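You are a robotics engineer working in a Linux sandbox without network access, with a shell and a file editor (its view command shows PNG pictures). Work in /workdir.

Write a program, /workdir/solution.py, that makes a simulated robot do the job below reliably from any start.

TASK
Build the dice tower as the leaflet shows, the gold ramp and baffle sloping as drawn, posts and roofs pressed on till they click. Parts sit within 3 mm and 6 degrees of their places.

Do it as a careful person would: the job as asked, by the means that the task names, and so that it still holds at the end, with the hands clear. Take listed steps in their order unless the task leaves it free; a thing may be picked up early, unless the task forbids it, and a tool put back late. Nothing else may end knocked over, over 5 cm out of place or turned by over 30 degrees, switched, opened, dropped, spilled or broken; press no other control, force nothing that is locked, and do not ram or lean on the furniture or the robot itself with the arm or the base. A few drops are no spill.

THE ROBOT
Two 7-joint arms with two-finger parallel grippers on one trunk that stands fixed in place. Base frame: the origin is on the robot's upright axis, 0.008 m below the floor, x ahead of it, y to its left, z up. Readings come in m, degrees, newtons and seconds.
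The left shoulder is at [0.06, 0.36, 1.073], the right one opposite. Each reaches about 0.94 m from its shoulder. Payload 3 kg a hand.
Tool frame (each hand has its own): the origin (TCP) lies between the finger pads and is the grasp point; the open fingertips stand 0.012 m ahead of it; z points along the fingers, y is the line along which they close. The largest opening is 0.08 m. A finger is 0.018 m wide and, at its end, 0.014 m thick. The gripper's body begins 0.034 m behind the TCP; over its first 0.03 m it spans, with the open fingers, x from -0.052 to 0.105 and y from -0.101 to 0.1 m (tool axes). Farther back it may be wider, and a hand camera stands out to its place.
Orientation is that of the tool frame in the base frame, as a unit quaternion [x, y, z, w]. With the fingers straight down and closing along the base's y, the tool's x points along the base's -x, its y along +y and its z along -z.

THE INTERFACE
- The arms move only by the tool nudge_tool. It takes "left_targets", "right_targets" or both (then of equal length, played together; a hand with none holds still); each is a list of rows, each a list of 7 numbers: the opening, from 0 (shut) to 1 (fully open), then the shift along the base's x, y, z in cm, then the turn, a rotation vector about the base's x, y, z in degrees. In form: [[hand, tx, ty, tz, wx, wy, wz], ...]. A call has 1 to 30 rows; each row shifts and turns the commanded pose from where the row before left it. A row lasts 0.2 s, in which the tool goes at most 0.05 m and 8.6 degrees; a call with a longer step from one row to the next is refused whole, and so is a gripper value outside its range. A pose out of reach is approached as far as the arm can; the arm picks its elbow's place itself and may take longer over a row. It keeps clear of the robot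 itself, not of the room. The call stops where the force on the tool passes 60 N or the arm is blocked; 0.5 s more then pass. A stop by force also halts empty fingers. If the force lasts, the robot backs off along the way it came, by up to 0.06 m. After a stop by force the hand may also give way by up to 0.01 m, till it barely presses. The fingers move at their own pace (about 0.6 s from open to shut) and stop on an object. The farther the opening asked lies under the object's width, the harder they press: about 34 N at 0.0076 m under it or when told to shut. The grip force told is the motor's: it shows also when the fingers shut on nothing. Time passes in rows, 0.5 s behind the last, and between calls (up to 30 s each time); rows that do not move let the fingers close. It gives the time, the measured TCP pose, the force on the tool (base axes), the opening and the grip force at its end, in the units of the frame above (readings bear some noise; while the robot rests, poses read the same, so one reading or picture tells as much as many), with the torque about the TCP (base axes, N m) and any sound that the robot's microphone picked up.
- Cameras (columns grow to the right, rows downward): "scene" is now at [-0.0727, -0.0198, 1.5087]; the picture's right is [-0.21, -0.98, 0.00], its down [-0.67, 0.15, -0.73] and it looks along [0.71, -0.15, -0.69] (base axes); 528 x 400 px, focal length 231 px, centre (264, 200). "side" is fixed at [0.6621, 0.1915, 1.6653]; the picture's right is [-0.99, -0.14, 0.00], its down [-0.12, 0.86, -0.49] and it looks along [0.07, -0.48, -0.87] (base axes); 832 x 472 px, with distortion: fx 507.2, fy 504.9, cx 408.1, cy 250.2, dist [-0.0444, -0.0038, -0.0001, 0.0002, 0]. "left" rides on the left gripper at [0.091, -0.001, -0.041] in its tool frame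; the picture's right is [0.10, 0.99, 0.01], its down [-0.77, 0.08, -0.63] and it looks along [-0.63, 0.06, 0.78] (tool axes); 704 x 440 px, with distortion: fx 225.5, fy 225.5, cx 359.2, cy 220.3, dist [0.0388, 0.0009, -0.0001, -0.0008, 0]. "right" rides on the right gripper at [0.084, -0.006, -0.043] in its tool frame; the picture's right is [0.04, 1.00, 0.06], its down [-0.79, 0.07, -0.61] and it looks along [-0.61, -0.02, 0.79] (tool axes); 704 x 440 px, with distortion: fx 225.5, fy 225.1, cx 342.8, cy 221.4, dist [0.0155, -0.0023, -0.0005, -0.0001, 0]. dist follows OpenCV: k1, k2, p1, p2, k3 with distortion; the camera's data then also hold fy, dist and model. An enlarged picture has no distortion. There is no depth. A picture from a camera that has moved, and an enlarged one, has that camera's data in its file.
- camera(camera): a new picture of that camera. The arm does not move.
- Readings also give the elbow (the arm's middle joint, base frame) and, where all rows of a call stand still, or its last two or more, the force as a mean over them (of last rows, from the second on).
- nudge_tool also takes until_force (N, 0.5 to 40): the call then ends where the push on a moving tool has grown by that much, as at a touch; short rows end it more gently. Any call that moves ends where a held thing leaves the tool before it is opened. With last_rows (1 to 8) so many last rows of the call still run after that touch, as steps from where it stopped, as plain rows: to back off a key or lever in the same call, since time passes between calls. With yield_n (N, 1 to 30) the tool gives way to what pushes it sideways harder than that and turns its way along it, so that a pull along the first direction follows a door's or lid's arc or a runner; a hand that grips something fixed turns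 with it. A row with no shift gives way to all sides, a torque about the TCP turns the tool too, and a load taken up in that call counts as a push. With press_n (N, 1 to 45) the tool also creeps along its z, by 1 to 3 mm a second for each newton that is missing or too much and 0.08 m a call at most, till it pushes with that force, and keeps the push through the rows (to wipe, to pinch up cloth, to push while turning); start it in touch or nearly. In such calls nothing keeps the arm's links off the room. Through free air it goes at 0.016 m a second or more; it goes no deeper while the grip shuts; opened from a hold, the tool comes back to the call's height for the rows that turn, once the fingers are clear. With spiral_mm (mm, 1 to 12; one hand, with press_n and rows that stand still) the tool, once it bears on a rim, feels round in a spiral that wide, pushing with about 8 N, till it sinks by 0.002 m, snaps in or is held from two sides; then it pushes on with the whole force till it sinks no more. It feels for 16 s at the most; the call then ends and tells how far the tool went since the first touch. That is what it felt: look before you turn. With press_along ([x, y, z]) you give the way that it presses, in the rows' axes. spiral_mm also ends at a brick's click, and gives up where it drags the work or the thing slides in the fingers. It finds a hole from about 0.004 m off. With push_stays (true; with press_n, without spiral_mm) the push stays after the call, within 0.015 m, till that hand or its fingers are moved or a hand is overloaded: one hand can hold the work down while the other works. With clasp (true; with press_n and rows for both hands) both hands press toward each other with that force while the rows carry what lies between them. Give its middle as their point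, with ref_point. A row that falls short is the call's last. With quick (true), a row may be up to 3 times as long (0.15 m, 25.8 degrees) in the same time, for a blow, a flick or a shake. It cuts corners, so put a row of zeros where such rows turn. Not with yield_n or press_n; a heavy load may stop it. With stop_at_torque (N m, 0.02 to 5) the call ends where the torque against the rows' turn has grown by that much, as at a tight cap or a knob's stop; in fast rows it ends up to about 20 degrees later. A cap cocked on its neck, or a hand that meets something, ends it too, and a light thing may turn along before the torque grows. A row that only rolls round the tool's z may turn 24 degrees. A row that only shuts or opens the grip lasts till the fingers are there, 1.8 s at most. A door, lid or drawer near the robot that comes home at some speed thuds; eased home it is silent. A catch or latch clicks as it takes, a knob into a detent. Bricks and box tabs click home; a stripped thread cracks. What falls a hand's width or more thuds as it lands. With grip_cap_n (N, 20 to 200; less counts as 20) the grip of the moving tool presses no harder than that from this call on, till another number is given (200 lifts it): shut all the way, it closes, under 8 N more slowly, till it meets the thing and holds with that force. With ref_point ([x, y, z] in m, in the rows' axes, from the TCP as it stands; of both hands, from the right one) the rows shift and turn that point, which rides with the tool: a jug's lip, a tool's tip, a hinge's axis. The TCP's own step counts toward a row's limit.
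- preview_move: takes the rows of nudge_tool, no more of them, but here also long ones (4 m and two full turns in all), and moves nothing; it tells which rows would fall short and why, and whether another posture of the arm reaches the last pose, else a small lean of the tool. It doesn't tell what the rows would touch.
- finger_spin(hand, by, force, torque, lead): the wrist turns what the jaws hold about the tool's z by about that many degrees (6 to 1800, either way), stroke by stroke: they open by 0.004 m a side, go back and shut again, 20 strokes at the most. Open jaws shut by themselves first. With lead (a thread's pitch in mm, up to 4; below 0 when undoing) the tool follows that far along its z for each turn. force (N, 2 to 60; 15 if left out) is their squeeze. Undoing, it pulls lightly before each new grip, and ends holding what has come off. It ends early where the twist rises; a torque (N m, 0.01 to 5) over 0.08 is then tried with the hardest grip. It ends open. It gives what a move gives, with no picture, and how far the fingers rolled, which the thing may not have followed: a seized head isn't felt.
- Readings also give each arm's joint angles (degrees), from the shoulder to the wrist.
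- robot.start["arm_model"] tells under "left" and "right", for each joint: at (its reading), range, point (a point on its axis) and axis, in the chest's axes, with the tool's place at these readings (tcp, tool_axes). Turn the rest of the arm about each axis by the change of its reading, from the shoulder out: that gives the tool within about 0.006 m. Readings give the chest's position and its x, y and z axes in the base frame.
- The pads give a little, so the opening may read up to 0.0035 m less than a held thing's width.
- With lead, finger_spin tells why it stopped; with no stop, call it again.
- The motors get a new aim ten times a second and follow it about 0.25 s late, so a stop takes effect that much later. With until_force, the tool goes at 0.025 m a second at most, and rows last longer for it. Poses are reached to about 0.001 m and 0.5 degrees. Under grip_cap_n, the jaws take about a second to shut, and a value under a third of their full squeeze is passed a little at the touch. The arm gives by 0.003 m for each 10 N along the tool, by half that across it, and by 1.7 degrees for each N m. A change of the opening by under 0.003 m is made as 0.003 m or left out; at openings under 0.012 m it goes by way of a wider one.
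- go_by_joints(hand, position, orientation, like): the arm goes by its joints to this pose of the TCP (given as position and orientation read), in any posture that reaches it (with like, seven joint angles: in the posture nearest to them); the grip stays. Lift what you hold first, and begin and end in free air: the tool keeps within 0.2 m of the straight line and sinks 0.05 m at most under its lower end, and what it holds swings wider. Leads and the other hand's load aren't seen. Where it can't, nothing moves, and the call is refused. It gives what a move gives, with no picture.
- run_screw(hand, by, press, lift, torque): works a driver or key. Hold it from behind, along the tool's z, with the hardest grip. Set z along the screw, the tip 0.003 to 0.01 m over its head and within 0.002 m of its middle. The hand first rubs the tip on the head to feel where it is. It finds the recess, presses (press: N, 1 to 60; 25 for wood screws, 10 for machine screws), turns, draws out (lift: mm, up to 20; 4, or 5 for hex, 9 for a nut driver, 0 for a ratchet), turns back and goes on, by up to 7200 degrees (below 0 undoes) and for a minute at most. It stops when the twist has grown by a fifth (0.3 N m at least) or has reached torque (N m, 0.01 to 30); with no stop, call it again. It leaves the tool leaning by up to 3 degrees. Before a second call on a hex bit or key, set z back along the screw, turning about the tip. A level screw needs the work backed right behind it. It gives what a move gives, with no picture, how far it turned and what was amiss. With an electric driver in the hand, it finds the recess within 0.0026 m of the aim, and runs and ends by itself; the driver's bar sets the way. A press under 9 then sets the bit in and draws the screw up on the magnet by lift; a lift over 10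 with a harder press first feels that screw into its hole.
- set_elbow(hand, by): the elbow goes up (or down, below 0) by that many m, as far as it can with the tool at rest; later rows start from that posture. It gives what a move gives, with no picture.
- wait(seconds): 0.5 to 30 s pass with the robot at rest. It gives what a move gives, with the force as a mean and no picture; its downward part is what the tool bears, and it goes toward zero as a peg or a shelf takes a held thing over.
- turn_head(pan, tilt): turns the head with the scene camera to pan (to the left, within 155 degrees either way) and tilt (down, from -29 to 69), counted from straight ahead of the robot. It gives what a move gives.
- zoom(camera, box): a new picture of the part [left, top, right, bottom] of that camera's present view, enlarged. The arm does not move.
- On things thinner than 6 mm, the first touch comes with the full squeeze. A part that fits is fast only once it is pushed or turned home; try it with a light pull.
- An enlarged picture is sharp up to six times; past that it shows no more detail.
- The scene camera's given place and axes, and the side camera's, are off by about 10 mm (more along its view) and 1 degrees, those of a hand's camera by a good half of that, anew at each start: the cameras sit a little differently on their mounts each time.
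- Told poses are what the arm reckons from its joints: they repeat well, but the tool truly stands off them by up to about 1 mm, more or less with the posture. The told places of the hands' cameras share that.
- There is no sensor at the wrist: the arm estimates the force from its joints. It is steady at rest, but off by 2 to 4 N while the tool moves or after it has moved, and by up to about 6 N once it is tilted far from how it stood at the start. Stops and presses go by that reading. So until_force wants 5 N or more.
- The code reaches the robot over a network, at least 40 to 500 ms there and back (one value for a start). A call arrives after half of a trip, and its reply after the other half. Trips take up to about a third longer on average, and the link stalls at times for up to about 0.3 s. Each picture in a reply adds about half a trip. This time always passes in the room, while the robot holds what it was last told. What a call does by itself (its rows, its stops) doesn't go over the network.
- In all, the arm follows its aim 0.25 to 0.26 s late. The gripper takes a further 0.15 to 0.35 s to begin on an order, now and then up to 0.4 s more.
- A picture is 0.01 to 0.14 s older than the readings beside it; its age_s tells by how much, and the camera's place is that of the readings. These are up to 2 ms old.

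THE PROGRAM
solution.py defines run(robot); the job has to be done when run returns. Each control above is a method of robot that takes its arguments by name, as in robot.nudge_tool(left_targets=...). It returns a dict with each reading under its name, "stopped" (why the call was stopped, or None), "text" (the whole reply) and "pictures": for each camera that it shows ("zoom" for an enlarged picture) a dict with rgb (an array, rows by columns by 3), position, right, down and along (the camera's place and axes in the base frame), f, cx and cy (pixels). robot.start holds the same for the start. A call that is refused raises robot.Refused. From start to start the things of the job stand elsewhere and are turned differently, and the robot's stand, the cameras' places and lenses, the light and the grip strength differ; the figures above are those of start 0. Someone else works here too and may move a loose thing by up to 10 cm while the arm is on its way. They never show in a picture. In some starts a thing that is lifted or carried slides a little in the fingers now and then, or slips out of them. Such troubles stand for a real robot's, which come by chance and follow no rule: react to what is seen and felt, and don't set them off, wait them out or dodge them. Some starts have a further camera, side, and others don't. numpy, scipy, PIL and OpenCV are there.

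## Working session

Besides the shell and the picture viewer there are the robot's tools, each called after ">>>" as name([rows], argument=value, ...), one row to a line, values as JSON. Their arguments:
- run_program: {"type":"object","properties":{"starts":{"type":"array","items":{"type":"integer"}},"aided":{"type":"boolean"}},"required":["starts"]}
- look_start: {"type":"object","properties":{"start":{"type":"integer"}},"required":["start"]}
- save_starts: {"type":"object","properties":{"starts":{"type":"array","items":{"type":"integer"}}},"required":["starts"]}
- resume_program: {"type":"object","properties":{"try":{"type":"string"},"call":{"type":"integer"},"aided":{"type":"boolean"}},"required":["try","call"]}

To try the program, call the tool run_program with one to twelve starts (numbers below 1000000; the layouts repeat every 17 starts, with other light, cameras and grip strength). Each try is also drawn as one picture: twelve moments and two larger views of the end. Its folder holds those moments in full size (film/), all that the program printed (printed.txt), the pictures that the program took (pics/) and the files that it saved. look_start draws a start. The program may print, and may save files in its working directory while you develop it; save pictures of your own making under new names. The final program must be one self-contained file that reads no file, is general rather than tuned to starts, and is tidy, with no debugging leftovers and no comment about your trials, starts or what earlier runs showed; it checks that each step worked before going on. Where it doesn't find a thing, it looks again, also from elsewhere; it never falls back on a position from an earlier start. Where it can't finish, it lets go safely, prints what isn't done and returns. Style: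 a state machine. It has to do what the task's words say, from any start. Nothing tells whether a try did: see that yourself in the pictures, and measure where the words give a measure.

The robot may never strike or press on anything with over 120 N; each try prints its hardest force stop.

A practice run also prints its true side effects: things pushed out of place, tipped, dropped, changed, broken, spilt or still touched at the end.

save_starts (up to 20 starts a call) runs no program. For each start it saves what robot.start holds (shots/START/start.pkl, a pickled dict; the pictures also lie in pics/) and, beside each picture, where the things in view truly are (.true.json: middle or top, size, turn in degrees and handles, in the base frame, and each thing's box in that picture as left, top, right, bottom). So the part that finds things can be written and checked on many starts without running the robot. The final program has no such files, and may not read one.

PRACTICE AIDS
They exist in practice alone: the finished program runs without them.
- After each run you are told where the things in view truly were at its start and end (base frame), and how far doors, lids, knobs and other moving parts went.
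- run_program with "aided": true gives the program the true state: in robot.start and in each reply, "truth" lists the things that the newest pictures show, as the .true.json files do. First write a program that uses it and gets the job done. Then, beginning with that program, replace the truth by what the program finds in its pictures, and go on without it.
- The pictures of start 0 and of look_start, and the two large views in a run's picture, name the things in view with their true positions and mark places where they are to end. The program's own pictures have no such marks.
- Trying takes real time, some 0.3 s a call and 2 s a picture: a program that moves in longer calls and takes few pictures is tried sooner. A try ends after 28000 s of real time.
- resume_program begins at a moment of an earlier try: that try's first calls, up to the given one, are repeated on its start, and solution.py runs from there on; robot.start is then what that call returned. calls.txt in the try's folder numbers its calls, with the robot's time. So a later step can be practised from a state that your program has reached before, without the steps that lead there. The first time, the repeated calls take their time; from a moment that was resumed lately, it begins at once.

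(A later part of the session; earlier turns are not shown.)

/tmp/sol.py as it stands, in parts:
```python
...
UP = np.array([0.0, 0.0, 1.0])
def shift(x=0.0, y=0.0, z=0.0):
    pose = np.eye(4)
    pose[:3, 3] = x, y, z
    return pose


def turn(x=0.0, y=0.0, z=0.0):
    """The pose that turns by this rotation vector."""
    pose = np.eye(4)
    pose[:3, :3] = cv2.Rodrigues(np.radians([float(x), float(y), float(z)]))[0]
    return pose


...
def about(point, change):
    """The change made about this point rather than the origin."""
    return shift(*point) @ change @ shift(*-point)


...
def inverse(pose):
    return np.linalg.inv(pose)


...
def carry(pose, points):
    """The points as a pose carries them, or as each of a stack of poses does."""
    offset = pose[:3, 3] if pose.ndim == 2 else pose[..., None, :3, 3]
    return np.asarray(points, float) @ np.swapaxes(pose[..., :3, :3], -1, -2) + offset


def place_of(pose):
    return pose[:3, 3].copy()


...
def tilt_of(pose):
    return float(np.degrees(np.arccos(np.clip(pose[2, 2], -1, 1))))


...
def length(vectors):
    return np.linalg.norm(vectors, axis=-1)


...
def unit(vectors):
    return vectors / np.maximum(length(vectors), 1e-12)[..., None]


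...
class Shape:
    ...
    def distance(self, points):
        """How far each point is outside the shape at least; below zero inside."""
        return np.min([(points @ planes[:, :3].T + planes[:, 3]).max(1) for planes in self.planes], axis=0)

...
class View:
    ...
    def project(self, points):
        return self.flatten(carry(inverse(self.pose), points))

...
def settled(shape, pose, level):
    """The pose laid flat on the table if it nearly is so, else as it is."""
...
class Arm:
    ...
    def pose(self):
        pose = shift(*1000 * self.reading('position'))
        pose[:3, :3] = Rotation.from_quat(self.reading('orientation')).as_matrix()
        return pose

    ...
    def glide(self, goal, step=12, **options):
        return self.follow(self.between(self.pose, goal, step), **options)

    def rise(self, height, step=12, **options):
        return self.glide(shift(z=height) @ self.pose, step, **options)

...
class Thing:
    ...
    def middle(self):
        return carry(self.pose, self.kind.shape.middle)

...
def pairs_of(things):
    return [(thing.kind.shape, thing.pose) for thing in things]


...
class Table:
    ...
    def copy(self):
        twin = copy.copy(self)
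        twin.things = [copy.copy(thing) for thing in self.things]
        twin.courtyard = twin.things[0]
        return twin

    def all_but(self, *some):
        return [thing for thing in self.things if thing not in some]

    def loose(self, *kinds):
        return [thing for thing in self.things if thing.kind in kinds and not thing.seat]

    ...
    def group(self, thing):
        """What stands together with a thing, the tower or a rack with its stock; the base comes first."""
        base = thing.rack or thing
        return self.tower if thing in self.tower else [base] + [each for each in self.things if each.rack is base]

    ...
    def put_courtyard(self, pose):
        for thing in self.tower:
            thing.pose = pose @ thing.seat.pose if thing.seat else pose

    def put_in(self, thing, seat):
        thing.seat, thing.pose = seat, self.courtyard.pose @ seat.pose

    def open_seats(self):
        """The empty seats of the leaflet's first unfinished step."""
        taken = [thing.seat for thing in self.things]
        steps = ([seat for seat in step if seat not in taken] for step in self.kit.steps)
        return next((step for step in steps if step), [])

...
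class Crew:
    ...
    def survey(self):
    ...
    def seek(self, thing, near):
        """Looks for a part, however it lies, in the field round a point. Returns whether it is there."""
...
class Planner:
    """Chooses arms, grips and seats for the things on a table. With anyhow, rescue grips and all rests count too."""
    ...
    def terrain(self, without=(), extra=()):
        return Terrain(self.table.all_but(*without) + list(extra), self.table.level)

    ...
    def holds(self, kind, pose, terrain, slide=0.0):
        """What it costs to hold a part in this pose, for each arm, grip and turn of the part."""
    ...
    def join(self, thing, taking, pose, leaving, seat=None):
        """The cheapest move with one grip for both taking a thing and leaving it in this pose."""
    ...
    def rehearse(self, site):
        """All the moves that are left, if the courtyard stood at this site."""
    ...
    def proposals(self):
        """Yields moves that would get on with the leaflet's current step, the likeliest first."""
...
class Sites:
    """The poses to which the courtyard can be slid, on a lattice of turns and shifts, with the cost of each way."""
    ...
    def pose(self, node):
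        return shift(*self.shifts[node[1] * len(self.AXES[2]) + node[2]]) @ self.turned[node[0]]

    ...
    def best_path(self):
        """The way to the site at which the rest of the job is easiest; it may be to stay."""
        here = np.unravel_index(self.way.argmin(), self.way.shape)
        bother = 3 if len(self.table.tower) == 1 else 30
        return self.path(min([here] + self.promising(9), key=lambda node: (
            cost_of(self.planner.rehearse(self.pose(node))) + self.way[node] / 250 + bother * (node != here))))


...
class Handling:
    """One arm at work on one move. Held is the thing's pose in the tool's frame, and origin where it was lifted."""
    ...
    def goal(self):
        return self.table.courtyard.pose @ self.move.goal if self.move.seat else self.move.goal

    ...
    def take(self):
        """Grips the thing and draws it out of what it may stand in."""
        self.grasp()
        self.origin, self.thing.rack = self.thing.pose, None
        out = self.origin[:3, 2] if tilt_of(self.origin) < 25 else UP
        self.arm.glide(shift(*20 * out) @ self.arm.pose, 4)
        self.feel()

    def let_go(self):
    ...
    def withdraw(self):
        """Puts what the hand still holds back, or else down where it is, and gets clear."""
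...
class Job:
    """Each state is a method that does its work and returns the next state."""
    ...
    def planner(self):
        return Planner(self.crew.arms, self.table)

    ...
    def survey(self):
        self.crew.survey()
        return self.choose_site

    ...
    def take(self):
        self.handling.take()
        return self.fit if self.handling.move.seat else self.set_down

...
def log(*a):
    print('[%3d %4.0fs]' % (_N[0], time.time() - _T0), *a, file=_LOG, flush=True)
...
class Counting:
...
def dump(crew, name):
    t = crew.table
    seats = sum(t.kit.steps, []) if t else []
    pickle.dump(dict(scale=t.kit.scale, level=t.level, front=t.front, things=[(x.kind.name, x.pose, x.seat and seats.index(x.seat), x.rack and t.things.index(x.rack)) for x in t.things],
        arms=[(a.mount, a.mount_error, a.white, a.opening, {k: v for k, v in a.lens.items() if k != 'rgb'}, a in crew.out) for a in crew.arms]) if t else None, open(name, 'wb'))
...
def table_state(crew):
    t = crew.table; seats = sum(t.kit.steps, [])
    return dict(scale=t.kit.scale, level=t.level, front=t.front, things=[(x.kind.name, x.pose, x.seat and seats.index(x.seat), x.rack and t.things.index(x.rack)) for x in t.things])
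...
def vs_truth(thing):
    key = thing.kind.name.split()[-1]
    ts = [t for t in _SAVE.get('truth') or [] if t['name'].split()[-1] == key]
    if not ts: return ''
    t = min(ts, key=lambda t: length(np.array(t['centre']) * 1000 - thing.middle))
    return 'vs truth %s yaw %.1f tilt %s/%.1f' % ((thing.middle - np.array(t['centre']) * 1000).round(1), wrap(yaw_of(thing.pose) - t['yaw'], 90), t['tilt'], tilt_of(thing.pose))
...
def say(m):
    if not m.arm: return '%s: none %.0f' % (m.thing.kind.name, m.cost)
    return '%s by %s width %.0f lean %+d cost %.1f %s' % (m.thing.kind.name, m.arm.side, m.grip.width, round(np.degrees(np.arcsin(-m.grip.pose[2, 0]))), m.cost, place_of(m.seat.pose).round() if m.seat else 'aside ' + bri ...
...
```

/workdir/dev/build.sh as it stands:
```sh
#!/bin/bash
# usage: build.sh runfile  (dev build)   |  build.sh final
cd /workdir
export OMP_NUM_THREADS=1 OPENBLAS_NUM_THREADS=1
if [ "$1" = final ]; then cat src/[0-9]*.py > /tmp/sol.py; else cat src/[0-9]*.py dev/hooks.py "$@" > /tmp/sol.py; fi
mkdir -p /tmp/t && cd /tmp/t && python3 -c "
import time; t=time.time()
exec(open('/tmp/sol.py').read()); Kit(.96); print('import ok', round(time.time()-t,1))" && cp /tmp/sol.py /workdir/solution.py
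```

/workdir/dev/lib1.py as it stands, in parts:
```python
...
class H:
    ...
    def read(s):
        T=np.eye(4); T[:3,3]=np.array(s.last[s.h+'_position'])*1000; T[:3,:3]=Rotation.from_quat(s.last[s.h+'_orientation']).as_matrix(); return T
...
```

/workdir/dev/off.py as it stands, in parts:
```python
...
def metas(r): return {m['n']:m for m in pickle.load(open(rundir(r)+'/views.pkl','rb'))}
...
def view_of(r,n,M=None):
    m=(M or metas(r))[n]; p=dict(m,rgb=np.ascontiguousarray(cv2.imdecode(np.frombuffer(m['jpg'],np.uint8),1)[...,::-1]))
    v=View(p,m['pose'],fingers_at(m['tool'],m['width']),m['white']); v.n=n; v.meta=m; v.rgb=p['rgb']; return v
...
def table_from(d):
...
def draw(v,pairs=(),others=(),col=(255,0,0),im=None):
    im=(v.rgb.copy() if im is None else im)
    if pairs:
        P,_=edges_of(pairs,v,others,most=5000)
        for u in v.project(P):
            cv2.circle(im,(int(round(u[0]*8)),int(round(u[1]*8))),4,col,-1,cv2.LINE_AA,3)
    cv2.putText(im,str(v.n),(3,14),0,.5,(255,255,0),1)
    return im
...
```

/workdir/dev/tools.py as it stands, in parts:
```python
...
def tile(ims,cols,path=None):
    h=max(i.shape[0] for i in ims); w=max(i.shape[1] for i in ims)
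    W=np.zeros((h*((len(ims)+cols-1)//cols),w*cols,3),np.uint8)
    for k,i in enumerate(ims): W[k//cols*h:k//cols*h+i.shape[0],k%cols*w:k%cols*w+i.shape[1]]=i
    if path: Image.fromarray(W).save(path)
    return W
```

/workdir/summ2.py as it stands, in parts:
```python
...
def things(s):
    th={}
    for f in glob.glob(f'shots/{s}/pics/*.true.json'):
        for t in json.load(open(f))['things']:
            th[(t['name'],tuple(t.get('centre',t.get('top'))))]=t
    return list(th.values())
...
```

View /tmp/v.png

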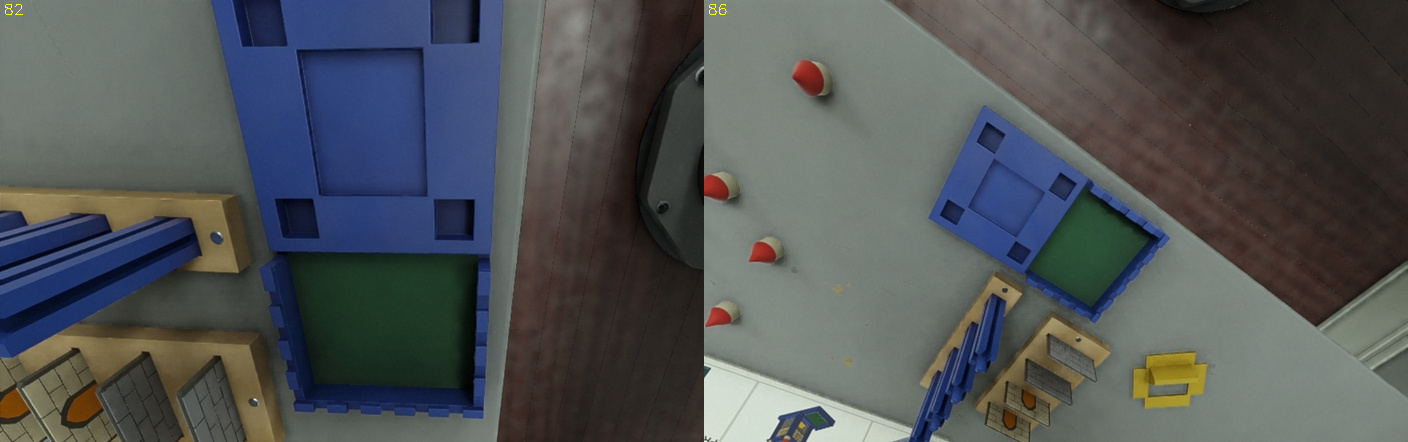

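```bash
cd /workdir && cat > dev/run_drop.py <<'EOF'
def run(robot):
    robot = Counting(robot)
    job = _SAVE['job'] = Job(robot); crew = _SAVE['crew'] = job.crew
    cases = []
    try:
        crew.survey(); t = crew.table; kit = t.kit
        rng = np.random.default_rng(int(t.level * 1000))
        site = Sites(job.planner).best_path()[-1]
        moves = [m for m in job.planner.rehearse(site)]
        near = lambda x: x.middle[0]
        racks = t.loose(kit.wall_rack); posts = sorted(t.loose(kit.post), key=near)
        pick = lambda xs, n: [xs[k] for k in sorted(rng.choice(len(xs), n, replace=False))]
        walls = [pick(t.group(r)[1:], 2) for r in racks]; posts = pick(posts, 3)
        todo = [walls[0][0], walls[1][0], posts[0]] + t.loose(kit.ramp) + pick(t.loose(kit.roof), 2) + posts[1:] + [walls[0][1], walls[1][1]] + t.loose(kit.baffle, kit.crown)
        for thing in todo:
            if time.time() - _T0 > 2700: break
            p = job.planner; kind = thing.kind
            c = p.holds(kind, thing.pose, p.terrain([thing])); m = p.join(thing, c, thing.pose, c)
            if not m.arm: log('no grip', kind.name); continue
            log('TAKE', kind.name); h = job.handling = Handling(crew, m); arm = m.arm
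            try: h.take()
            except Trouble: h.withdraw(); continue
            way = (place_of(site) - thing.middle) * [1, 1, 0] * rng.uniform(0.1, 0.6) if rng.random() < 0.3 else None
            if way is None:
                arm.glide(shift(*rng.uniform(-2.5, 2.5, 2), rng.uniform(20, 70)) @ arm.pose, 28); arm.opening = m.grip.width + 4; arm.rise(75, 25)
            else:
                arm.rise(135, 28); arm.glide(shift(*way * 0.6) @ arm.pose, 28); arm.opening = m.grip.width + 4; arm.glide(shift(*unit(way) * 75) @ arm.pose, 25)
            h.let_go(); n0 = _N[0]
            ok = any(crew.seek(thing, thing.middle + o) for o in [np.zeros(3)])
            cases.append(dict(name=kind.name, index=t.things.index(thing), ok=ok, views=(n0, _N[0]), table=table_state(crew), side=way is not None, site=site, truth=vs_truth(thing)))
            if not ok: t.things.remove(thing)
    except Exception as e:
        log(traceback.format_exc()); print(repr(e))
    print('cases', len(cases), 'calls', _N[0], 'secs', round(time.time() - _T0))
    pickle.dump(cases, open('cases.pkl', 'wb')); pickle.dump(_SAVE['views'], open('views.pkl', 'wb'))
EOF
dev/build.sh dev/run_drop.py
```

```text
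import ok 3.0
```

>>> run_program(starts=[1,2,5,7,10,12,13,15], aided=true)

```text
start 1: the program ran to its end; ended at 1515 s after 427 calls; force stops 0; side effects: none; picture: runs/020_start1/film.png
truly, at the start (base frame, m): tower courtyard middle [0.784, -0.042, 0.75], turned -90.0 degrees; dice ramp middle [0.862, 0.29, 0.751], turned -48.0 degrees; gate wall middle [0.778, 0.162, 0.764], turned 96.0 degrees; window wall middle [0.735, 0.158, 0.764], turned 96.0 degrees; plain wall middle [0.738, -0.314, 0.764], turned 96.0 degrees; window wall middle [0.821, 0.167, 0.764], turned 96.0 degrees; plain wall middle [0.692, 0.154, 0.764], turned 96.0 degrees; window wall middle [0.823, -0.305, 0.764], turned -84.0 degrees; plain wall middle [0.781, -0.31, 0.764], turned 96.0 degrees; window wall middle [0.866, -0.301, 0.764], turned -84.0 degrees; dice baffle middle [0.662, 0.271, 0.75], turned -49.0 degrees; battlement crown middle [0.779, -0.455, 0.745], turned -98.0 degrees; grooved post middle [0.702, 0.055, 0.802], turned -84.0 degrees; grooved post middle [0.745, 0.059, 0.802], turned -84.0 degrees; grooved post middle [0.788, 0.063, 0.802], turned -84.0 degrees; grooved post middle [0.83, 0.067, 0.802], turned -84.0 degrees
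truly, at the end (base frame, m): tower courtyard middle [0.784, -0.042, 0.75], turned -90.0 degrees; dice ramp middle [0.857, 0.284, 0.751], turned -76.0 degrees; gate wall middle [0.778, 0.162, 0.764], turned 96.0 degrees; window wall middle [0.737, 0.159, 0.765], turned 96.0 degrees; plain wall middle [0.739, -0.313, 0.764], turned 96.0 degrees; window wall middle [0.821, 0.167, 0.764], turned 96.0 degrees; plain wall middle [0.712, 0.154, 0.761], turned 95.0 degrees; window wall middle [0.823, -0.307, 0.769], turned -85.0 degrees; plain wall middle [0.745, -0.389, 0.737], turned -86.0 degrees; window wall middle [0.866, -0.301, 0.764], turned -84.0 degrees; dice baffle middle [0.662, 0.271, 0.75], turned -49.0 degrees; battlement crown middle [0.728, -0.272, 0.777], turned -99.0 degrees; grooved post middle [0.555, 0.148, 0.744], turned 143.0 degrees; grooved post middle [0.725, 0.054, 0.764], turned 96.0 degrees; grooved post middle [0.787, 0.063, 0.802], turned -84.0 degrees; grooved post middle [0.767, 0.112, 0.76], turned -2.0 degrees
cases 9 calls 427 secs 2809

start 2: the program ran to its end; ended at 1595 s after 497 calls; force stops 0; side effects: none; picture: runs/020_start2/film.png
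truly, at the start (base frame, m): tower courtyard middle [0.769, 0.025, 0.751], turned -61.0 degrees; dice ramp middle [0.756, 0.439, 0.752], turned -83.0 degrees; gate wall middle [0.818, -0.2, 0.764], turned -77.0 degrees; window wall middle [0.777, -0.209, 0.764], turned -77.0 degrees; plain wall middle [0.9, -0.182, 0.764], turned 103.0 degrees; window wall middle [0.675, 0.25, 0.764], turned -77.0 degrees; plain wall middle [0.757, 0.268, 0.764], turned -77.0 degrees; window wall middle [0.859, -0.191, 0.764], turned -77.0 degrees; plain wall middle [0.716, 0.259, 0.764], turned 103.0 degrees; window wall middle [0.798, 0.277, 0.764], turned -77.0 degrees; dice baffle middle [0.604, 0.332, 0.751], turned -40.0 degrees; battlement crown middle [0.865, -0.327, 0.746], turned -67.0 degrees; grooved post middle [0.697, 0.152, 0.802], turned -77.0 degrees; grooved post middle [0.738, 0.161, 0.802], turned -77.0 degrees; grooved post middle [0.778, 0.171, 0.802], turned -77.0 degrees; grooved post middle [0.819, 0.18, 0.802], turned -77.0 degrees
truly, at the end (base frame, m): tower courtyard middle [0.769, 0.025, 0.751], turned -61.0 degrees; dice ramp middle [0.767, 0.427, 0.752], turned -53.0 degrees; gate wall middle [0.818, -0.2, 0.764], turned -77.0 degrees; window wall middle [0.777, -0.209, 0.764], turned -77.0 degrees; plain wall middle [0.901, -0.181, 0.764], turned 103.0 degrees; window wall middle [0.625, 0.199, 0.738], turned -74.0 degrees; plain wall middle [0.757, 0.268, 0.764], turned -77.0 degrees; window wall middle [0.879, -0.19, 0.762], turned -78.0 degrees; plain wall middle [0.716, 0.259, 0.764], turned 103.0 degrees; window wall middle [0.798, 0.277, 0.764], turned -77.0 degrees; dice baffle middle [0.606, 0.333, 0.751], turned -59.0 degrees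; battlement crown middle [0.871, -0.325, 0.746], turned -67.0 degrees; grooved post middle [0.6, 0.136, 0.745], turned -6.0 degrees; grooved post middle [0.738, 0.161, 0.802], turned -77.0 degrees; grooved post middle [0.648, 0.055, 0.745], turned -47.0 degrees; grooved post middle [0.655, 0.117, 0.745], turned -15.0 degrees
cases 10 calls 497 secs 2697

start 5: the program ran to its end; ended at 1405 s after 482 calls; force stops 0; side effects: none; picture: runs/020_start5/film.png
truly, at the start (base frame, m): tower courtyard middle [0.741, -0.26, 0.764], turned -90.0 degrees; dice ramp middle [0.885, 0.114, 0.765], turned -77.0 degrees; gate wall middle [0.79, -0.5, 0.777], turned -98.0 degrees; window wall middle [0.814, -0.029, 0.777], turned 82.0 degrees; plain wall middle [0.707, -0.488, 0.777], turned 82.0 degrees; window wall middle [0.856, -0.034, 0.777], turned -98.0 degrees; plain wall middle [0.665, -0.482, 0.777], turned 82.0 degrees; window wall middle [0.749, -0.494, 0.777], turned -98.0 degrees; plain wall middle [0.772, -0.023, 0.777], turned 82.0 degrees; window wall middle [0.73, -0.017, 0.777], turned -98.0 degrees; dice baffle middle [0.782, 0.118, 0.764], turned -103.0 degrees; battlement crown middle [0.642, -0.658, 0.759], turned -137.0 degrees; grooved post middle [0.717, -0.116, 0.815], turned -98.0 degrees; grooved post middle [0.758, -0.122, 0.815], turned -98.0 degrees; grooved post middle [0.8, -0.128, 0.815], turned -98.0 degrees; grooved post middle [0.842, -0.133, 0.815], turned -98.0 degrees
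truly, at the end (base frame, m): tower courtyard middle [0.741, -0.26, 0.764], turned -90.0 degrees; dice ramp middle [0.75, -0.082, 0.769], turned 143.0 degrees; gate wall middle [0.79, -0.503, 0.79], turned -98.0 degrees; window wall middle [0.814, -0.029, 0.777], turned 82.0 degrees; plain wall middle [0.666, -0.378, 0.751], turned 102.0 degrees; window wall middle [0.856, -0.034, 0.777], turned -98.0 degrees; plain wall middle [0.665, -0.482, 0.777], turned 82.0 degrees; window wall middle [0.749, -0.494, 0.777], turned -98.0 degrees; plain wall middle [0.774, -0.022, 0.777], turned 82.0 degrees; window wall middle [0.729, -0.017, 0.777], turned -98.0 degrees; dice baffle middle [0.651, 0.054, 0.755], turned -75.0 degrees; battlement crown middle [0.644, -0.658, 0.759], turned -137.0 degrees; grooved post middle [0.631, -0.074, 0.758], turned -142.0 degrees; grooved post middle [0.639, -0.173, 0.758], turned 111.0 degrees; grooved post middle [0.746, -0.023, 0.79], turned 174.0 degrees; grooved post middle [0.842, -0.133, 0.815], turned -98.0 degrees
cases 10 calls 482 secs 2679

start 7: the program ran to its end; ended at 1524 s after 484 calls; force stops 0; side effects: none; picture: runs/020_start7/film.png
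truly, at the start (base frame, m): tower courtyard middle [0.67, -0.286, 0.754], turned -117.0 degrees; dice ramp middle [0.848, -0.03, 0.755], turned -107.0 degrees; gate wall middle [0.709, -0.077, 0.768], turned -102.0 degrees; window wall middle [0.61, -0.536, 0.768], turned -102.0 degrees; plain wall middle [0.789, -0.094, 0.768], turned -102.0 degrees; window wall middle [0.69, -0.554, 0.768], turned 78.0 degrees; plain wall middle [0.65, -0.545, 0.768], turned -102.0 degrees; window wall middle [0.749, -0.086, 0.768], turned 78.0 degrees; plain wall middle [0.829, -0.103, 0.768], turned -102.0 degrees; window wall middle [0.73, -0.562, 0.768], turned -102.0 degrees; dice baffle middle [0.641, 0.036, 0.754], turned -108.0 degrees; battlement crown middle [0.744, -0.659, 0.749], turned -74.0 degrees; grooved post middle [0.688, -0.175, 0.804], turned -102.0 degrees; grooved post middle [0.728, -0.183, 0.804], turned -102.0 degrees; grooved post middle [0.768, -0.192, 0.804], turned -102.0 degrees; grooved post middle [0.808, -0.201, 0.804], turned -102.0 degrees
truly, at the end (base frame, m): tower courtyard middle [0.67, -0.286, 0.754], turned -117.0 degrees; dice ramp middle [0.848, -0.03, 0.755], turned -107.0 degrees; gate wall middle [0.739, 0.039, 0.742], turned 94.0 degrees; window wall middle [0.61, -0.536, 0.768], turned -102.0 degrees; plain wall middle [0.788, -0.094, 0.768], turned -102.0 degrees; window wall middle [0.691, -0.549, 0.775], turned -12.0 degrees; plain wall middle [0.65, -0.545, 0.768], turned -102.0 degrees; window wall middle [0.749, -0.086, 0.768], turned 78.0 degrees; plain wall middle [0.82, -0.115, 0.757], turned -12.0 degrees; window wall middle [0.718, -0.579, 0.757], turned -86.0 degrees; dice baffle middle [0.676, 0.025, 0.754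], turned -111.0 degrees; battlement crown middle [0.744, -0.66, 0.749], turned -74.0 degrees; grooved post middle [0.688, -0.175, 0.804], turned -102.0 degrees; grooved post middle [0.652, -0.127, 0.749], turned 88.0 degrees; grooved post middle [0.722, -0.182, 0.764], turned -135.0 degrees; grooved post middle [0.797, -0.156, 0.749], turned 66.0 degrees
cases 11 calls 484 secs 2708

start 10: the program ran to its end; ended at 1531 s after 529 calls; force stops 0; side effects: none; picture: runs/020_start10/film.png
truly, at the start (base frame, m): tower courtyard middle [0.729, -0.05, 0.752], turned -83.0 degrees; dice ramp middle [0.943, 0.299, 0.753], turned -127.0 degrees; gate wall middle [0.748, 0.16, 0.765], turned -84.0 degrees; window wall middle [0.789, 0.164, 0.765], turned -84.0 degrees; plain wall middle [0.707, 0.156, 0.765], turned -84.0 degrees; window wall middle [0.794, -0.308, 0.765], turned -84.0 degrees; plain wall middle [0.83, 0.168, 0.765], turned -84.0 degrees; window wall middle [0.835, -0.304, 0.765], turned -84.0 degrees; plain wall middle [0.753, -0.312, 0.765], turned -84.0 degrees; window wall middle [0.876, -0.3, 0.765], turned -84.0 degrees; dice baffle middle [0.644, 0.322, 0.752], turned -51.0 degrees; battlement crown middle [0.823, -0.439, 0.747], turned -105.0 degrees; grooved post middle [0.717, 0.056, 0.802], turned -84.0 degrees; grooved post middle [0.758, 0.06, 0.802], turned -84.0 degrees; grooved post middle [0.799, 0.064, 0.802], turned -84.0 degrees; grooved post middle [0.84, 0.068, 0.802], turned -84.0 degrees
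truly, at the end (base frame, m): tower courtyard middle [0.729, -0.05, 0.752], turned -83.0 degrees; dice ramp middle [0.943, 0.299, 0.753], turned -127.0 degrees; gate wall middle [0.735, 0.145, 0.755], turned -84.0 degrees; window wall middle [0.788, 0.164, 0.765], turned -84.0 degrees; plain wall middle [0.706, 0.156, 0.765], turned -84.0 degrees; window wall middle [0.794, -0.308, 0.765], turned -84.0 degrees; plain wall middle [0.83, 0.168, 0.765], turned -84.0 degrees; window wall middle [0.835, -0.304, 0.765], turned -84.0 degrees; plain wall middle [0.755, -0.316, 0.771], turned -83.0 degrees; window wall middle [0.758, -0.127, 0.748], turned -37.0 degrees; dice baffle middle [0.64, 0.245, 0.752], turned -53.0 degrees; battlement crown middle [0.808, -0.439, 0.747], turned -107.0 degrees; grooved post middle [0.717, 0.056, 0.802], turned -84.0 degrees; grooved post middle [0.748, 0.067, 0.761], turned -15.0 degrees; grooved post middle [0.775, 0.122, 0.761], turned -165.0 degrees; grooved post middle [0.904, 0.059, 0.755], turned -101.0 degrees
cases 11 calls 529 secs 2698

start 12: the program ran to its end; ended at 1315 s after 415 calls; force stops 0; side effects: none; picture: runs/020_start12/film.png
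truly, at the start (base frame, m): tower courtyard middle [0.828, -0.161, 0.749], turned -83.0 degrees; dice ramp middle [0.911, 0.165, 0.75], turned -76.0 degrees; gate wall middle [0.791, -0.403, 0.762], turned -91.0 degrees; window wall middle [0.708, -0.401, 0.762], turned -91.0 degrees; plain wall middle [0.833, -0.404, 0.762], turned 89.0 degrees; window wall middle [0.75, -0.402, 0.762], turned -91.0 degrees; plain wall middle [0.761, 0.068, 0.762], turned -91.0 degrees; window wall middle [0.844, 0.066, 0.762], turned -91.0 degrees; plain wall middle [0.72, 0.069, 0.762], turned -91.0 degrees; window wall middle [0.803, 0.067, 0.762], turned 89.0 degrees; dice baffle middle [0.72, 0.211, 0.749], turned -129.0 degrees; battlement crown middle [0.63, -0.521, 0.744], turned -96.0 degrees; grooved post middle [0.717, -0.031, 0.799], turned -91.0 degrees; grooved post middle [0.759, -0.032, 0.799], turned -91.0 degrees; grooved post middle [0.8, -0.033, 0.799], turned -91.0 degrees; grooved post middle [0.842, -0.034, 0.799], turned -91.0 degrees
truly, at the end (base frame, m): tower courtyard middle [0.828, -0.161, 0.749], turned -83.0 degrees; dice ramp middle [0.911, 0.165, 0.75], turned -76.0 degrees; gate wall middle [0.79, -0.403, 0.762], turned -91.0 degrees; window wall middle [0.708, -0.401, 0.762], turned -91.0 degrees; plain wall middle [0.814, -0.403, 0.759], turned 89.0 degrees; window wall middle [0.736, -0.32, 0.737], turned -159.0 degrees; plain wall middle [0.761, 0.068, 0.762], turned -91.0 degrees; window wall middle [0.844, 0.066, 0.762], turned -91.0 degrees; plain wall middle [0.664, -0.042, 0.766], turned -97.0 degrees; window wall middle [0.803, 0.067, 0.762], turned 89.0 degrees; dice baffle middle [0.728, 0.221, 0.749], turned -134.0 degrees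; battlement crown middle [0.634, -0.515, 0.744], turned -93.0 degrees; grooved post middle [0.64, 0.02, 0.743], turned -179.0 degrees; grooved post middle [0.759, -0.032, 0.799], turned -91.0 degrees; grooved post middle [0.705, -0.002, 0.743], turned 87.0 degrees; grooved post middle [0.834, -0.1, 0.758], turned -83.0 degrees
cases 8 calls 415 secs 2762

start 13: the program ran to its end; ended at 1381 s after 491 calls; force stops 0; side effects: none; picture: runs/020_start13/film.png
truly, at the start (base frame, m): tower courtyard middle [0.684, -0.159, 0.76], turned -95.0 degrees; dice ramp middle [0.84, 0.163, 0.761], turned -73.0 degrees; gate wall middle [0.816, -0.425, 0.773], turned 88.0 degrees; window wall middle [0.692, -0.421, 0.773], turned -92.0 degrees; plain wall middle [0.79, 0.046, 0.773], turned -92.0 degrees; window wall middle [0.749, 0.047, 0.773], turned -92.0 degrees; plain wall middle [0.734, -0.423, 0.773], turned -92.0 degrees; window wall middle [0.775, -0.424, 0.773], turned -92.0 degrees; plain wall middle [0.832, 0.044, 0.773], turned -92.0 degrees; window wall middle [0.708, 0.048, 0.773], turned 88.0 degrees; dice baffle middle [0.607, 0.11, 0.76], turned -117.0 degrees; battlement crown middle [0.637, -0.606, 0.755], turned -111.0 degrees; grooved post middle [0.705, -0.052, 0.81], turned -92.0 degrees; grooved post middle [0.746, -0.053, 0.81], turned -92.0 degrees; grooved post middle [0.787, -0.054, 0.81], turned -92.0 degrees; grooved post middle [0.828, -0.056, 0.81], turned -92.0 degrees
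truly, at the end (base frame, m): tower courtyard middle [0.684, -0.159, 0.76], turned -95.0 degrees; dice ramp middle [0.839, 0.174, 0.761], turned -64.0 degrees; gate wall middle [0.816, -0.425, 0.773], turned 88.0 degrees; window wall middle [0.692, -0.421, 0.773], turned -92.0 degrees; plain wall middle [0.789, 0.046, 0.773], turned -92.0 degrees; window wall middle [0.678, 0.12, 0.748], turned -8.0 degrees; plain wall middle [0.723, -0.579, 0.748], turned 97.0 degrees; window wall middle [0.844, -0.224, 0.748], turned -14.0 degrees; plain wall middle [0.832, 0.044, 0.773], turned -92.0 degrees; window wall middle [0.732, -0.016, 0.763], turned -96.0 degrees; dice baffle middle [0.6, 0.082, 0.76], turned -120.0 degrees; battlement crown middle [0.621, -0.477, 0.764], turned -110.0 degrees; grooved post middle [0.658, -0.079, 0.755], turned 67.0 degrees; grooved post middle [0.638, -0.188, 0.779], turned -95.0 degrees; grooved post middle [0.798, 0.005, 0.77], turned 82.0 degrees; grooved post middle [0.828, -0.056, 0.81], turned -92.0 degrees
cases 11 calls 491 secs 2638

start 15: the program ran to its end; ended at 1550 s after 483 calls; force stops 0; side effects: none; picture: runs/020_start15/film.png
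truly, at the start (base frame, m): tower courtyard middle [0.824, -0.146, 0.764], turned -125.0 degrees; dice ramp middle [0.888, 0.175, 0.765], turned -70.0 degrees; gate wall middle [0.865, 0.08, 0.778], turned -91.0 degrees; window wall middle [0.727, -0.388, 0.778], turned -91.0 degrees; plain wall middle [0.779, 0.082, 0.778], turned -91.0 degrees; window wall middle [0.77, -0.388, 0.778], turned -91.0 degrees; plain wall middle [0.822, 0.081, 0.778], turned -91.0 degrees; window wall middle [0.736, 0.082, 0.778], turned 89.0 degrees; plain wall middle [0.813, -0.389, 0.778], turned 89.0 degrees; window wall middle [0.856, -0.39, 0.778], turned -91.0 degrees; dice baffle middle [0.695, 0.194, 0.764], turned -77.0 degrees; battlement crown middle [0.696, -0.53, 0.758], turned -91.0 degrees; grooved post middle [0.734, -0.018, 0.816], turned -91.0 degrees; grooved post middle [0.777, -0.018, 0.816], turned -91.0 degrees; grooved post middle [0.82, -0.019, 0.816], turned -91.0 degrees; grooved post middle [0.863, -0.02, 0.816], turned -91.0 degrees
truly, at the end (base frame, m): tower courtyard middle [0.824, -0.145, 0.764], turned -125.0 degrees; dice ramp middle [0.887, 0.156, 0.765], turned -83.0 degrees; gate wall middle [0.865, 0.08, 0.778], turned -91.0 degrees; window wall middle [0.727, -0.388, 0.778], turned -91.0 degrees; plain wall middle [0.779, 0.095, 0.785], turned -91.0 degrees; window wall middle [0.77, -0.388, 0.778], turned -91.0 degrees; plain wall middle [0.822, 0.081, 0.778], turned -91.0 degrees; window wall middle [0.737, 0.083, 0.783], turned 90.0 degrees; plain wall middle [0.753, -0.273, 0.751], turned 82.0 degrees; window wall middle [0.855, -0.39, 0.778], turned -91.0 degrees; dice baffle middle [0.682, 0.115, 0.773], turned -104.0 degrees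; battlement crown middle [0.698, -0.531, 0.758], turned -91.0 degrees; grooved post middle [0.734, -0.018, 0.816], turned -92.0 degrees; grooved post middle [0.65, 0.05, 0.758], turned -148.0 degrees; grooved post middle [0.791, -0.029, 0.774], turned -75.0 degrees; grooved post middle [0.804, -0.135, 0.772], turned -35.0 degrees
cases 10 calls 483 secs 2746
```

```bash
cd /workdir && cat > /tmp/s.py <<'EOF'
exec(open('/workdir/dev/off.py').read())
import re
C=[]
for run in sorted(glob.glob('runs/020*')):
    for c in pickle.load(open(run+'/cases.pkl','rb')): c['run']=run[5:]; C.append(c)
pickle.dump(C,open('/workdir/dev/cases.pkl','wb'))
by={}
for k,c in enumerate(C):
    p=c['table']['things'][c['index']][1]; m=re.search(r'\[(.*)\].*tilt (\d+)/',c['truth'])
    err=length(np.array(m[1].split(),float)) if m else 0
    bad=m and (err>3.5 or min(abs(int(m[2])-tilt_of(p)),abs(180-int(m[2])-tilt_of(p)) if 'plain' in c['name'] else 99)>4)
    by.setdefault(c['name'].split()[-1],[]).append('%d:%s'%(k,('%.0f'%tilt_of(p)+('!(%.0fmm,%s)'%(err,m[2]) if bad else '')) if c['ok'] else 'MISS(%.0f)'%err))
for k,v in by.items(): print(k,*v)
EOF
python3 /tmp/s.py; grep -h -B4 'SEEK.*False' runs/020*/log.txt | cut -c1-150 | grep -v '^--' | grep -E 'likel|SEEK'
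```

```text
wall 0:90 1:67 7:13 9:13 10:3 16:100 17:90 20:90 24:67 25:17 28:MISS(160) 29:MISS(179) 35:90 36:90 39:90 40:11 45:5 46:16 49:66 50:90 56:2 59:74 66:90 69:92 70:92 76:91 77:90
post 2:MISS(158) 5:79!(4mm,79) 6:78!(4mm,77) 11:90 14:90 15:100 21:90 22:90 23:90 30:90 33:75 34:90 41:90 43:90 44:MISS(161) 51:90 54:0 55:90 60:100 64:90 65:90 71:90 74:90 75:90
ramp 3:0!(4mm,0) 31:MISS(137) 42:0 52:0 61:130
roof 4:0 12:90 13:116 32:MISS(0) 53:MISS(0) 62:0 63:MISS(0) 72:MISS(0) 73:MISS(0)
crown 8:43 18:0 26:0 37:8 47:0 57:0 67:0 78:0
baffle 19:0 27:0 38:0 48:13 58:0 68:MISS(179) 79:0
[181 1502s]     likeliest []
[181 1502s]     likeliest []
[181 1502s]   SEEK post [703.  53. 954.] False vs truth [-42.5  -6.1 152.3] yaw -0.0 tilt 0/0.1
[ 97  634s]     likeliest [(0.46, [696.0, -424.0, 780.0], 18)]
[ 97  641s]     likeliest []
[ 97  641s]   SEEK plain wall [ 732. -424.  928.] False vs truth [ 39.7  -3.  154.6] yaw 0.4 tilt 0/0.1
[126  750s]     likeliest []
[126  750s]     likeliest []
[126  750s]   SEEK window wall [680. -35. 929.] False vs truth [-28.1 -83.5 155.6] yaw 0.4 tilt 0/0.2
[194 1097s]     likeliest [(0.9, [838.0, 174.0, 763.0], 0)]
[194 1137s]     likeliest [(0.89, [838.0, 174.0, 763.0], 0)]
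[207 1201s]     likeliest [(0.47, [838.0, 174.0, 763.0], 0)]
[207 1201s]   SEEK ramp [839. 165. 897.] False vs truth [  0.3  -9.  136.4] yaw -9.3 tilt 0/0.2
[235 1259s]     likeliest []
[235 1259s]     likeliest []
[235 1259s]   SEEK roof [ 665. -319.  897.] False 
[319 1813s]     likeliest []
[319 1813s]     likeliest []
[319 1813s]   SEEK post [771. -30. 972.] False vs truth [ 37.5 -12.3 155.9] yaw 1.0 tilt 0/0.2
[287 1513s]     likeliest []
[287 1513s]     likeliest []
[287 1513s]   SEEK roof [651. -10. 910.] False 
[274 1539s]     likeliest []
[274 1539s]     likeliest []
[274 1539s]   SEEK roof [ 832. -391.  902.] False 
[469 2592s]     likeliest [(0.53, [642.0, 52.0, 774.0], 17)]
[469 2619s]     likeliest [(np.float64(0.52), [641.0, 52.0, 777.0], 21)]
[482 2679s]     likeliest [(np.float64(0.47), [642.0, 51.0, 777.0], 22)]
[482 2679s]   SEEK baffle [710.  15. 920.] False vs truth [ 58.7 -39.3 164.6] yaw -28.2 tilt 158/0.2
[220 1206s]     likeliest []
[220 1206s]     likeliest []
[220 1206s]   SEEK roof [ 559. -417.  911.] False 
[245 1261s]     likeliest []
[245 1261s]     likeliest []
[245 1261s]   SEEK roof [ 664. -458.  880.] False 
```

```bash
cd /workdir && ls runs/020_start7 runs/020_start7/film | tr '\n' ' '; cat > /tmp/s.py <<'EOF'
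exec(open('/workdir/dev/off.py').read())
C=pickle.load(open('/workdir/dev/cases.pkl','rb'))
ims=[]
for k,off in ((2,4),(28,4),(29,4),(32,4),(44,4),(53,4),(63,4),(72,4),(73,4),(31,-1),(31,-3),(68,-1)):
    c=C[k]; M=metas(c['run']); ns=[n for n in M if c['views'][0]<n<=c['views'][1]]; v=view_of(c['run'],ns[off if off<0 else 2],M)
    im=cv2.resize(v.rgb,None,fx=.5,fy=.5,interpolation=cv2.INTER_AREA); cv2.putText(im,'%d %s'%(k,c['name']),(3,14),0,.5,(255,255,0),1); ims.append(im)
tile(ims,4,'/tmp/v.png')
EOF
python3 /tmp/s.py
```

```text
runs/020_start7: calls.txt cases.pkl film film.png log.txt pics printed.txt solution.py views.pkl  runs/020_start7/film: 00_0s.png 01_37s.png 02_58s.png 03_126s.png 04_207s.png 05_290s.png 06_469s.png 07_610s.png 08_876s.png 09_1221s.png 10_1358s.png 11_1524s.png 
```

View /tmp/v.png

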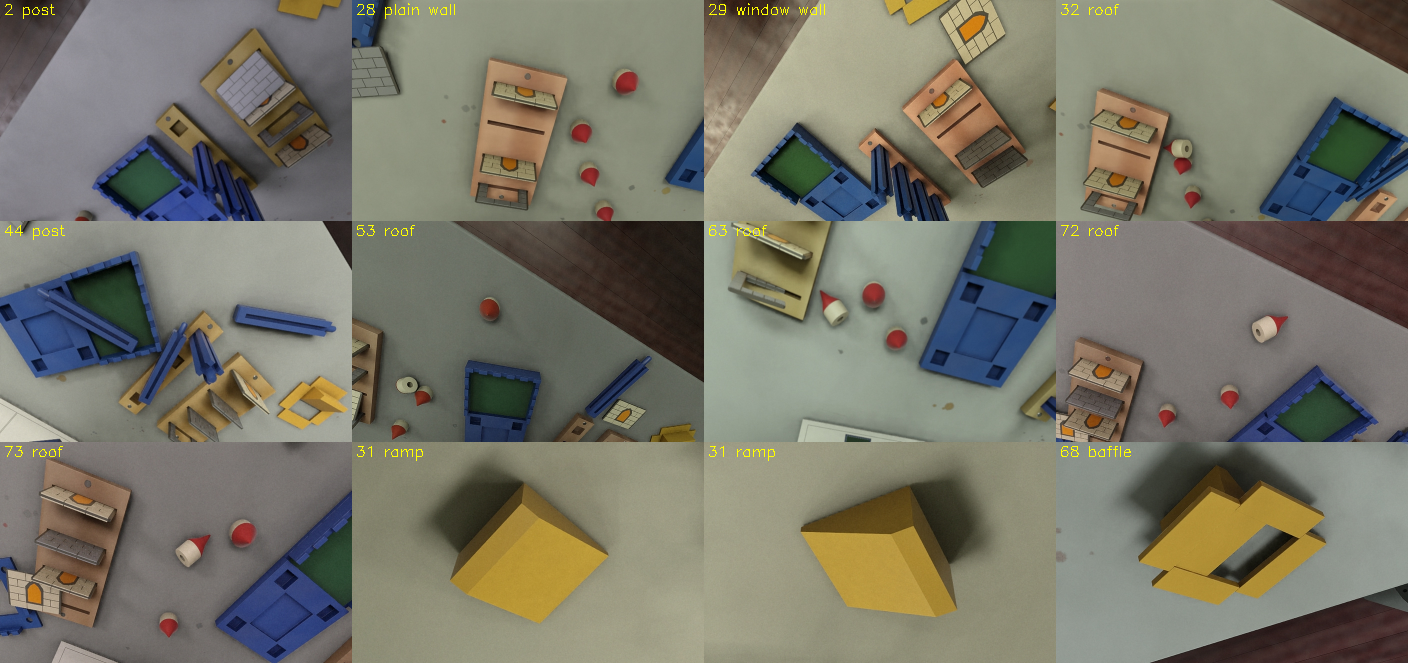

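```bash
cd /workdir && cat > dev/t_rescue.py <<'EOF'
_args=__import__('sys').argv[1:]; __import__('sys').argv[1:]=[]
exec(open('/workdir/dev/t_site.py').read())
C=pickle.load(open('/workdir/dev/cases.pkl','rb'))
def scene(k):
    c=C[k]; first=[x for x in C if x['run']==c['run']][0]
    now=table_from(c['table']); x0=now.things[c['index']]
    M=metas(c['run']); n=max(n for n in M if n<first['views'][0]); t=table_from(M[n]['table'])
    prev=table_from(M[max(n for n in M if n<c['views'][0])]['table']); was=prev.things[c['index']]
    x=min(t.loose(x0.kind),key=lambda y:length(y.middle-was.middle)); home=x.middle; x.pose,x.rack,x.stray=x0.pose,None,True
    pts=carry(x.pose,x.kind.shape.points); sh=t.kit.courtyard.shape
    if min(sh.distance(carry(inverse(p),pts)).min() for p in (c['site'],t.courtyard.pose))>2: t.put_courtyard(c['site'])
    for r in t.loose(t.kit.roof):
        if r is not x and sh.distance(carry(inverse(t.courtyard.pose),[r.middle]))[0]<15: r.pose=shift(0,-260)@r.pose
    while t.open_seats()[0].kind is not x.kind: t.put_in(t.loose(t.open_seats()[0].kind)[0],t.open_seats()[0])
    for y in sorted(t.loose(x.kind),key=lambda y:y.middle[0]):
        if y is not x and y.middle[0]<home[0]-5:
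            t.put_in(y,min(t.open_seats(),key=lambda s:-(t.courtyard.pose@s.pose)[0,3]))
    return t,x
def rescue(t,x):
    out=[]
    for _ in range(12):
        if x.seat: return out
        m=next((m for m in Planner(arms,t).proposals() if m.arm),None)
        if m is None: break
        out.append(('*' if m.thing is x else '')+say(m)[0 if m.thing.kind is not x.kind else 3:]+('' if m.seat else '>drag' if not m.grip.width else '>%.0f'%tilt_of(m.goal)))
        m.thing.rack=None
        if m.seat: t.put_in(m.thing,m.seat)
        else:
            m.thing.pose=m.goal
            if 1<tilt_of(m.goal)<45:
                ax=m.goal[:3,2]; p=about(m.thing.middle,turn(*unit(np.cross(ax,UP))*tilt_of(m.goal)))@m.goal; m.thing.pose=settled(m.thing.kind.shape,shift(z=t.level-p[2,3])@p,t.level)
    return out+['STUCK']
for k in ([k for k in range(len(C)) if C[k]['ok'] and k%2==int(_args[1])] if _args[:1]==['half'] else map(int,_args)):
    t,x=scene(k); t0=time.time()
    if tilt_of(x.pose)<3 and _args[0]=='half': continue
    head='%d %s t%.0f h%.0f r%.0f:'%(k,x.kind.name[:2],tilt_of(x.pose),x.middle[2]-t.level,min(length((x.middle-a.shoulder)[:2]) for a in arms))
    print(head,*[s for s in rescue(t,x) if s[0] in '*S' or '>' in s],'%.0fs'%(time.time()-t0),flush=True)
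EOF
(timeout 570 python3 dev/t_rescue.py half 0 > /tmp/a.txt 2>&1 & timeout 570 python3 dev/t_rescue.py half 1 > /tmp/b.txt 2>&1; wait); sort -k2,2 -k1n /tmp/a.txt /tmp/b.txt
```

```text
48 ba t13 h25 r669: STUCK 2s
8 cr t43 h41 r674: *R+20/2 0s
37 cr t8 h18 r574: *R+0/0 0s
17 ga t90 h16 r708: *Le-90/61>90 *Le+45/16 20s
59 ga t74 h40 r743: *R+20/11 0s
77 ga t90 h2 r718: *Le+90/61>90 *Re+40/16 22s
0 pl t90 h6 r681: STUCK 0s
1 pl t67 h27 r684: *Le+50/18 1s
9 pl t13 h33 r696: *R+0/1 0s
10 pl t3 h27 r677: *L+0/1 1s
24 pl t67 h24 r755: *Re-50/13 13s
25 pl t17 h31 r683: *R-20/3 0s
39 pl t90 h2 r698: *R-38/5>drag *Re-85/61>90 *Re+45/16 28s
46 pl t16 h36 r766: *L+10/2 1s
66 pl t90 h2 r606: *Re-90/61>90 *Re+45/16 27s
70 pl t92 h36 r781: STUCK 0s
5 po t79 h37 r758: *R+35/10 0s
6 po t78 h31 r731: *R-60/13 1s
11 po t90 h23 r774: pl:Re+15/45>0 ga:Re-30/49>0 L+10/14>0 *L-90/26>90 *L+45/11 34s
14 po t90 h23 r746: pl:Re+15/45>0 ga:Re-30/49>0 *L-85/25>90 *L+45/11 18s
15 po t100 h16 r896: STUCK 0s
21 po t90 h8 r675: *R+35/13 4s
22 po t90 h8 r737: *R+40/13 3s
23 po t90 h24 r816: STUCK 0s
30 po t90 h8 r661: *R-90/28>90 *R+45/11 7s
33 po t75 h33 r604: *R+35/9 2s
34 po t90 h24 r820: R+15/15>0 *R+85/29>90 *R+45/13 8s
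41 po t90 h9 r667: *R+45/11 1s
43 po t90 h25 r803: *R-80/35>90 *R+55/12 2s
51 po t90 h9 r585: *R+35/13 3s
55 po t90 h10 r663: *L+45/11 2s
60 po t100 h18 r642: *R+50/14 3s
64 po t90 h9 r637: *R+35/12 3s
65 po t90 h9 r608: *R+90/25>90 *R+45/11 6s
71 po t90 h8 r661: *R+55/12 3s
74 po t90 h23 r700: *R-80/34>90 *R+45/11 6s
75 po t90 h8 r765: STUCK 0s
61 ra t130 h25 r742: STUCK 0s
12 ro t90 h12 r633: *R+45/31 69s
13 ro t116 h8 r873: STUCK 0s
7 wi t13 h33 r765: *R+10/0 1s
16 wi t100 h10 r736: STUCK 0s
20 wi t90 h2 r678: *Re-90/59>90 *Re+45/15 26s
35 wi t90 h2 r797: *Re+80/62>90 *Re+45/15 29s
36 wi t90 h2 r663: *Le+45/15 16s
40 wi t11 h34 r731: *L-10/0 1s
45 wi t5 h29 r796: *R+0/1 0s
49 wi t66 h26 r836: *Re+85/61>90 *Le+45/15 23s
50 wi t90 h2 r588: *Le+40/16 17s
69 wi t92 h18 r698: *Re+35/16 12s
76 wi t91 h35 r660: STUCK 3s
```

```bash
cd /workdir && cat > dev/cshow.py <<'EOF'
exec(open('/workdir/dev/off.py').read())
C=pickle.load(open('/workdir/dev/cases.pkl','rb'))
ims=[]
for k in map(int,sys.argv[1:]):
    c=C[k]; M=metas(c['run']); ns=[n for n in M if c['views'][0]<n<=c['views'][1]]; v=view_of(c['run'],ns[2],M)
    t=table_from(c['table']); x=t.things[c['index']]; im=draw(v,pairs_of([x]),pairs_of(t.all_but(x))); u=v.project(x.middle)
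    im=cv2.getRectSubPix(im,(280,220),tuple(map(float,u)))[::-1,::-1].copy(); cv2.putText(im,'%d %s'%(k,c['name']),(3,14),0,.5,(255,255,0),1); ims.append(im)
tile(ims,5,'/tmp/v.png')
EOF
python3 dev/cshow.py 48 0 70 15 23 75 61 13 16 76
```

```text
(no output)
```

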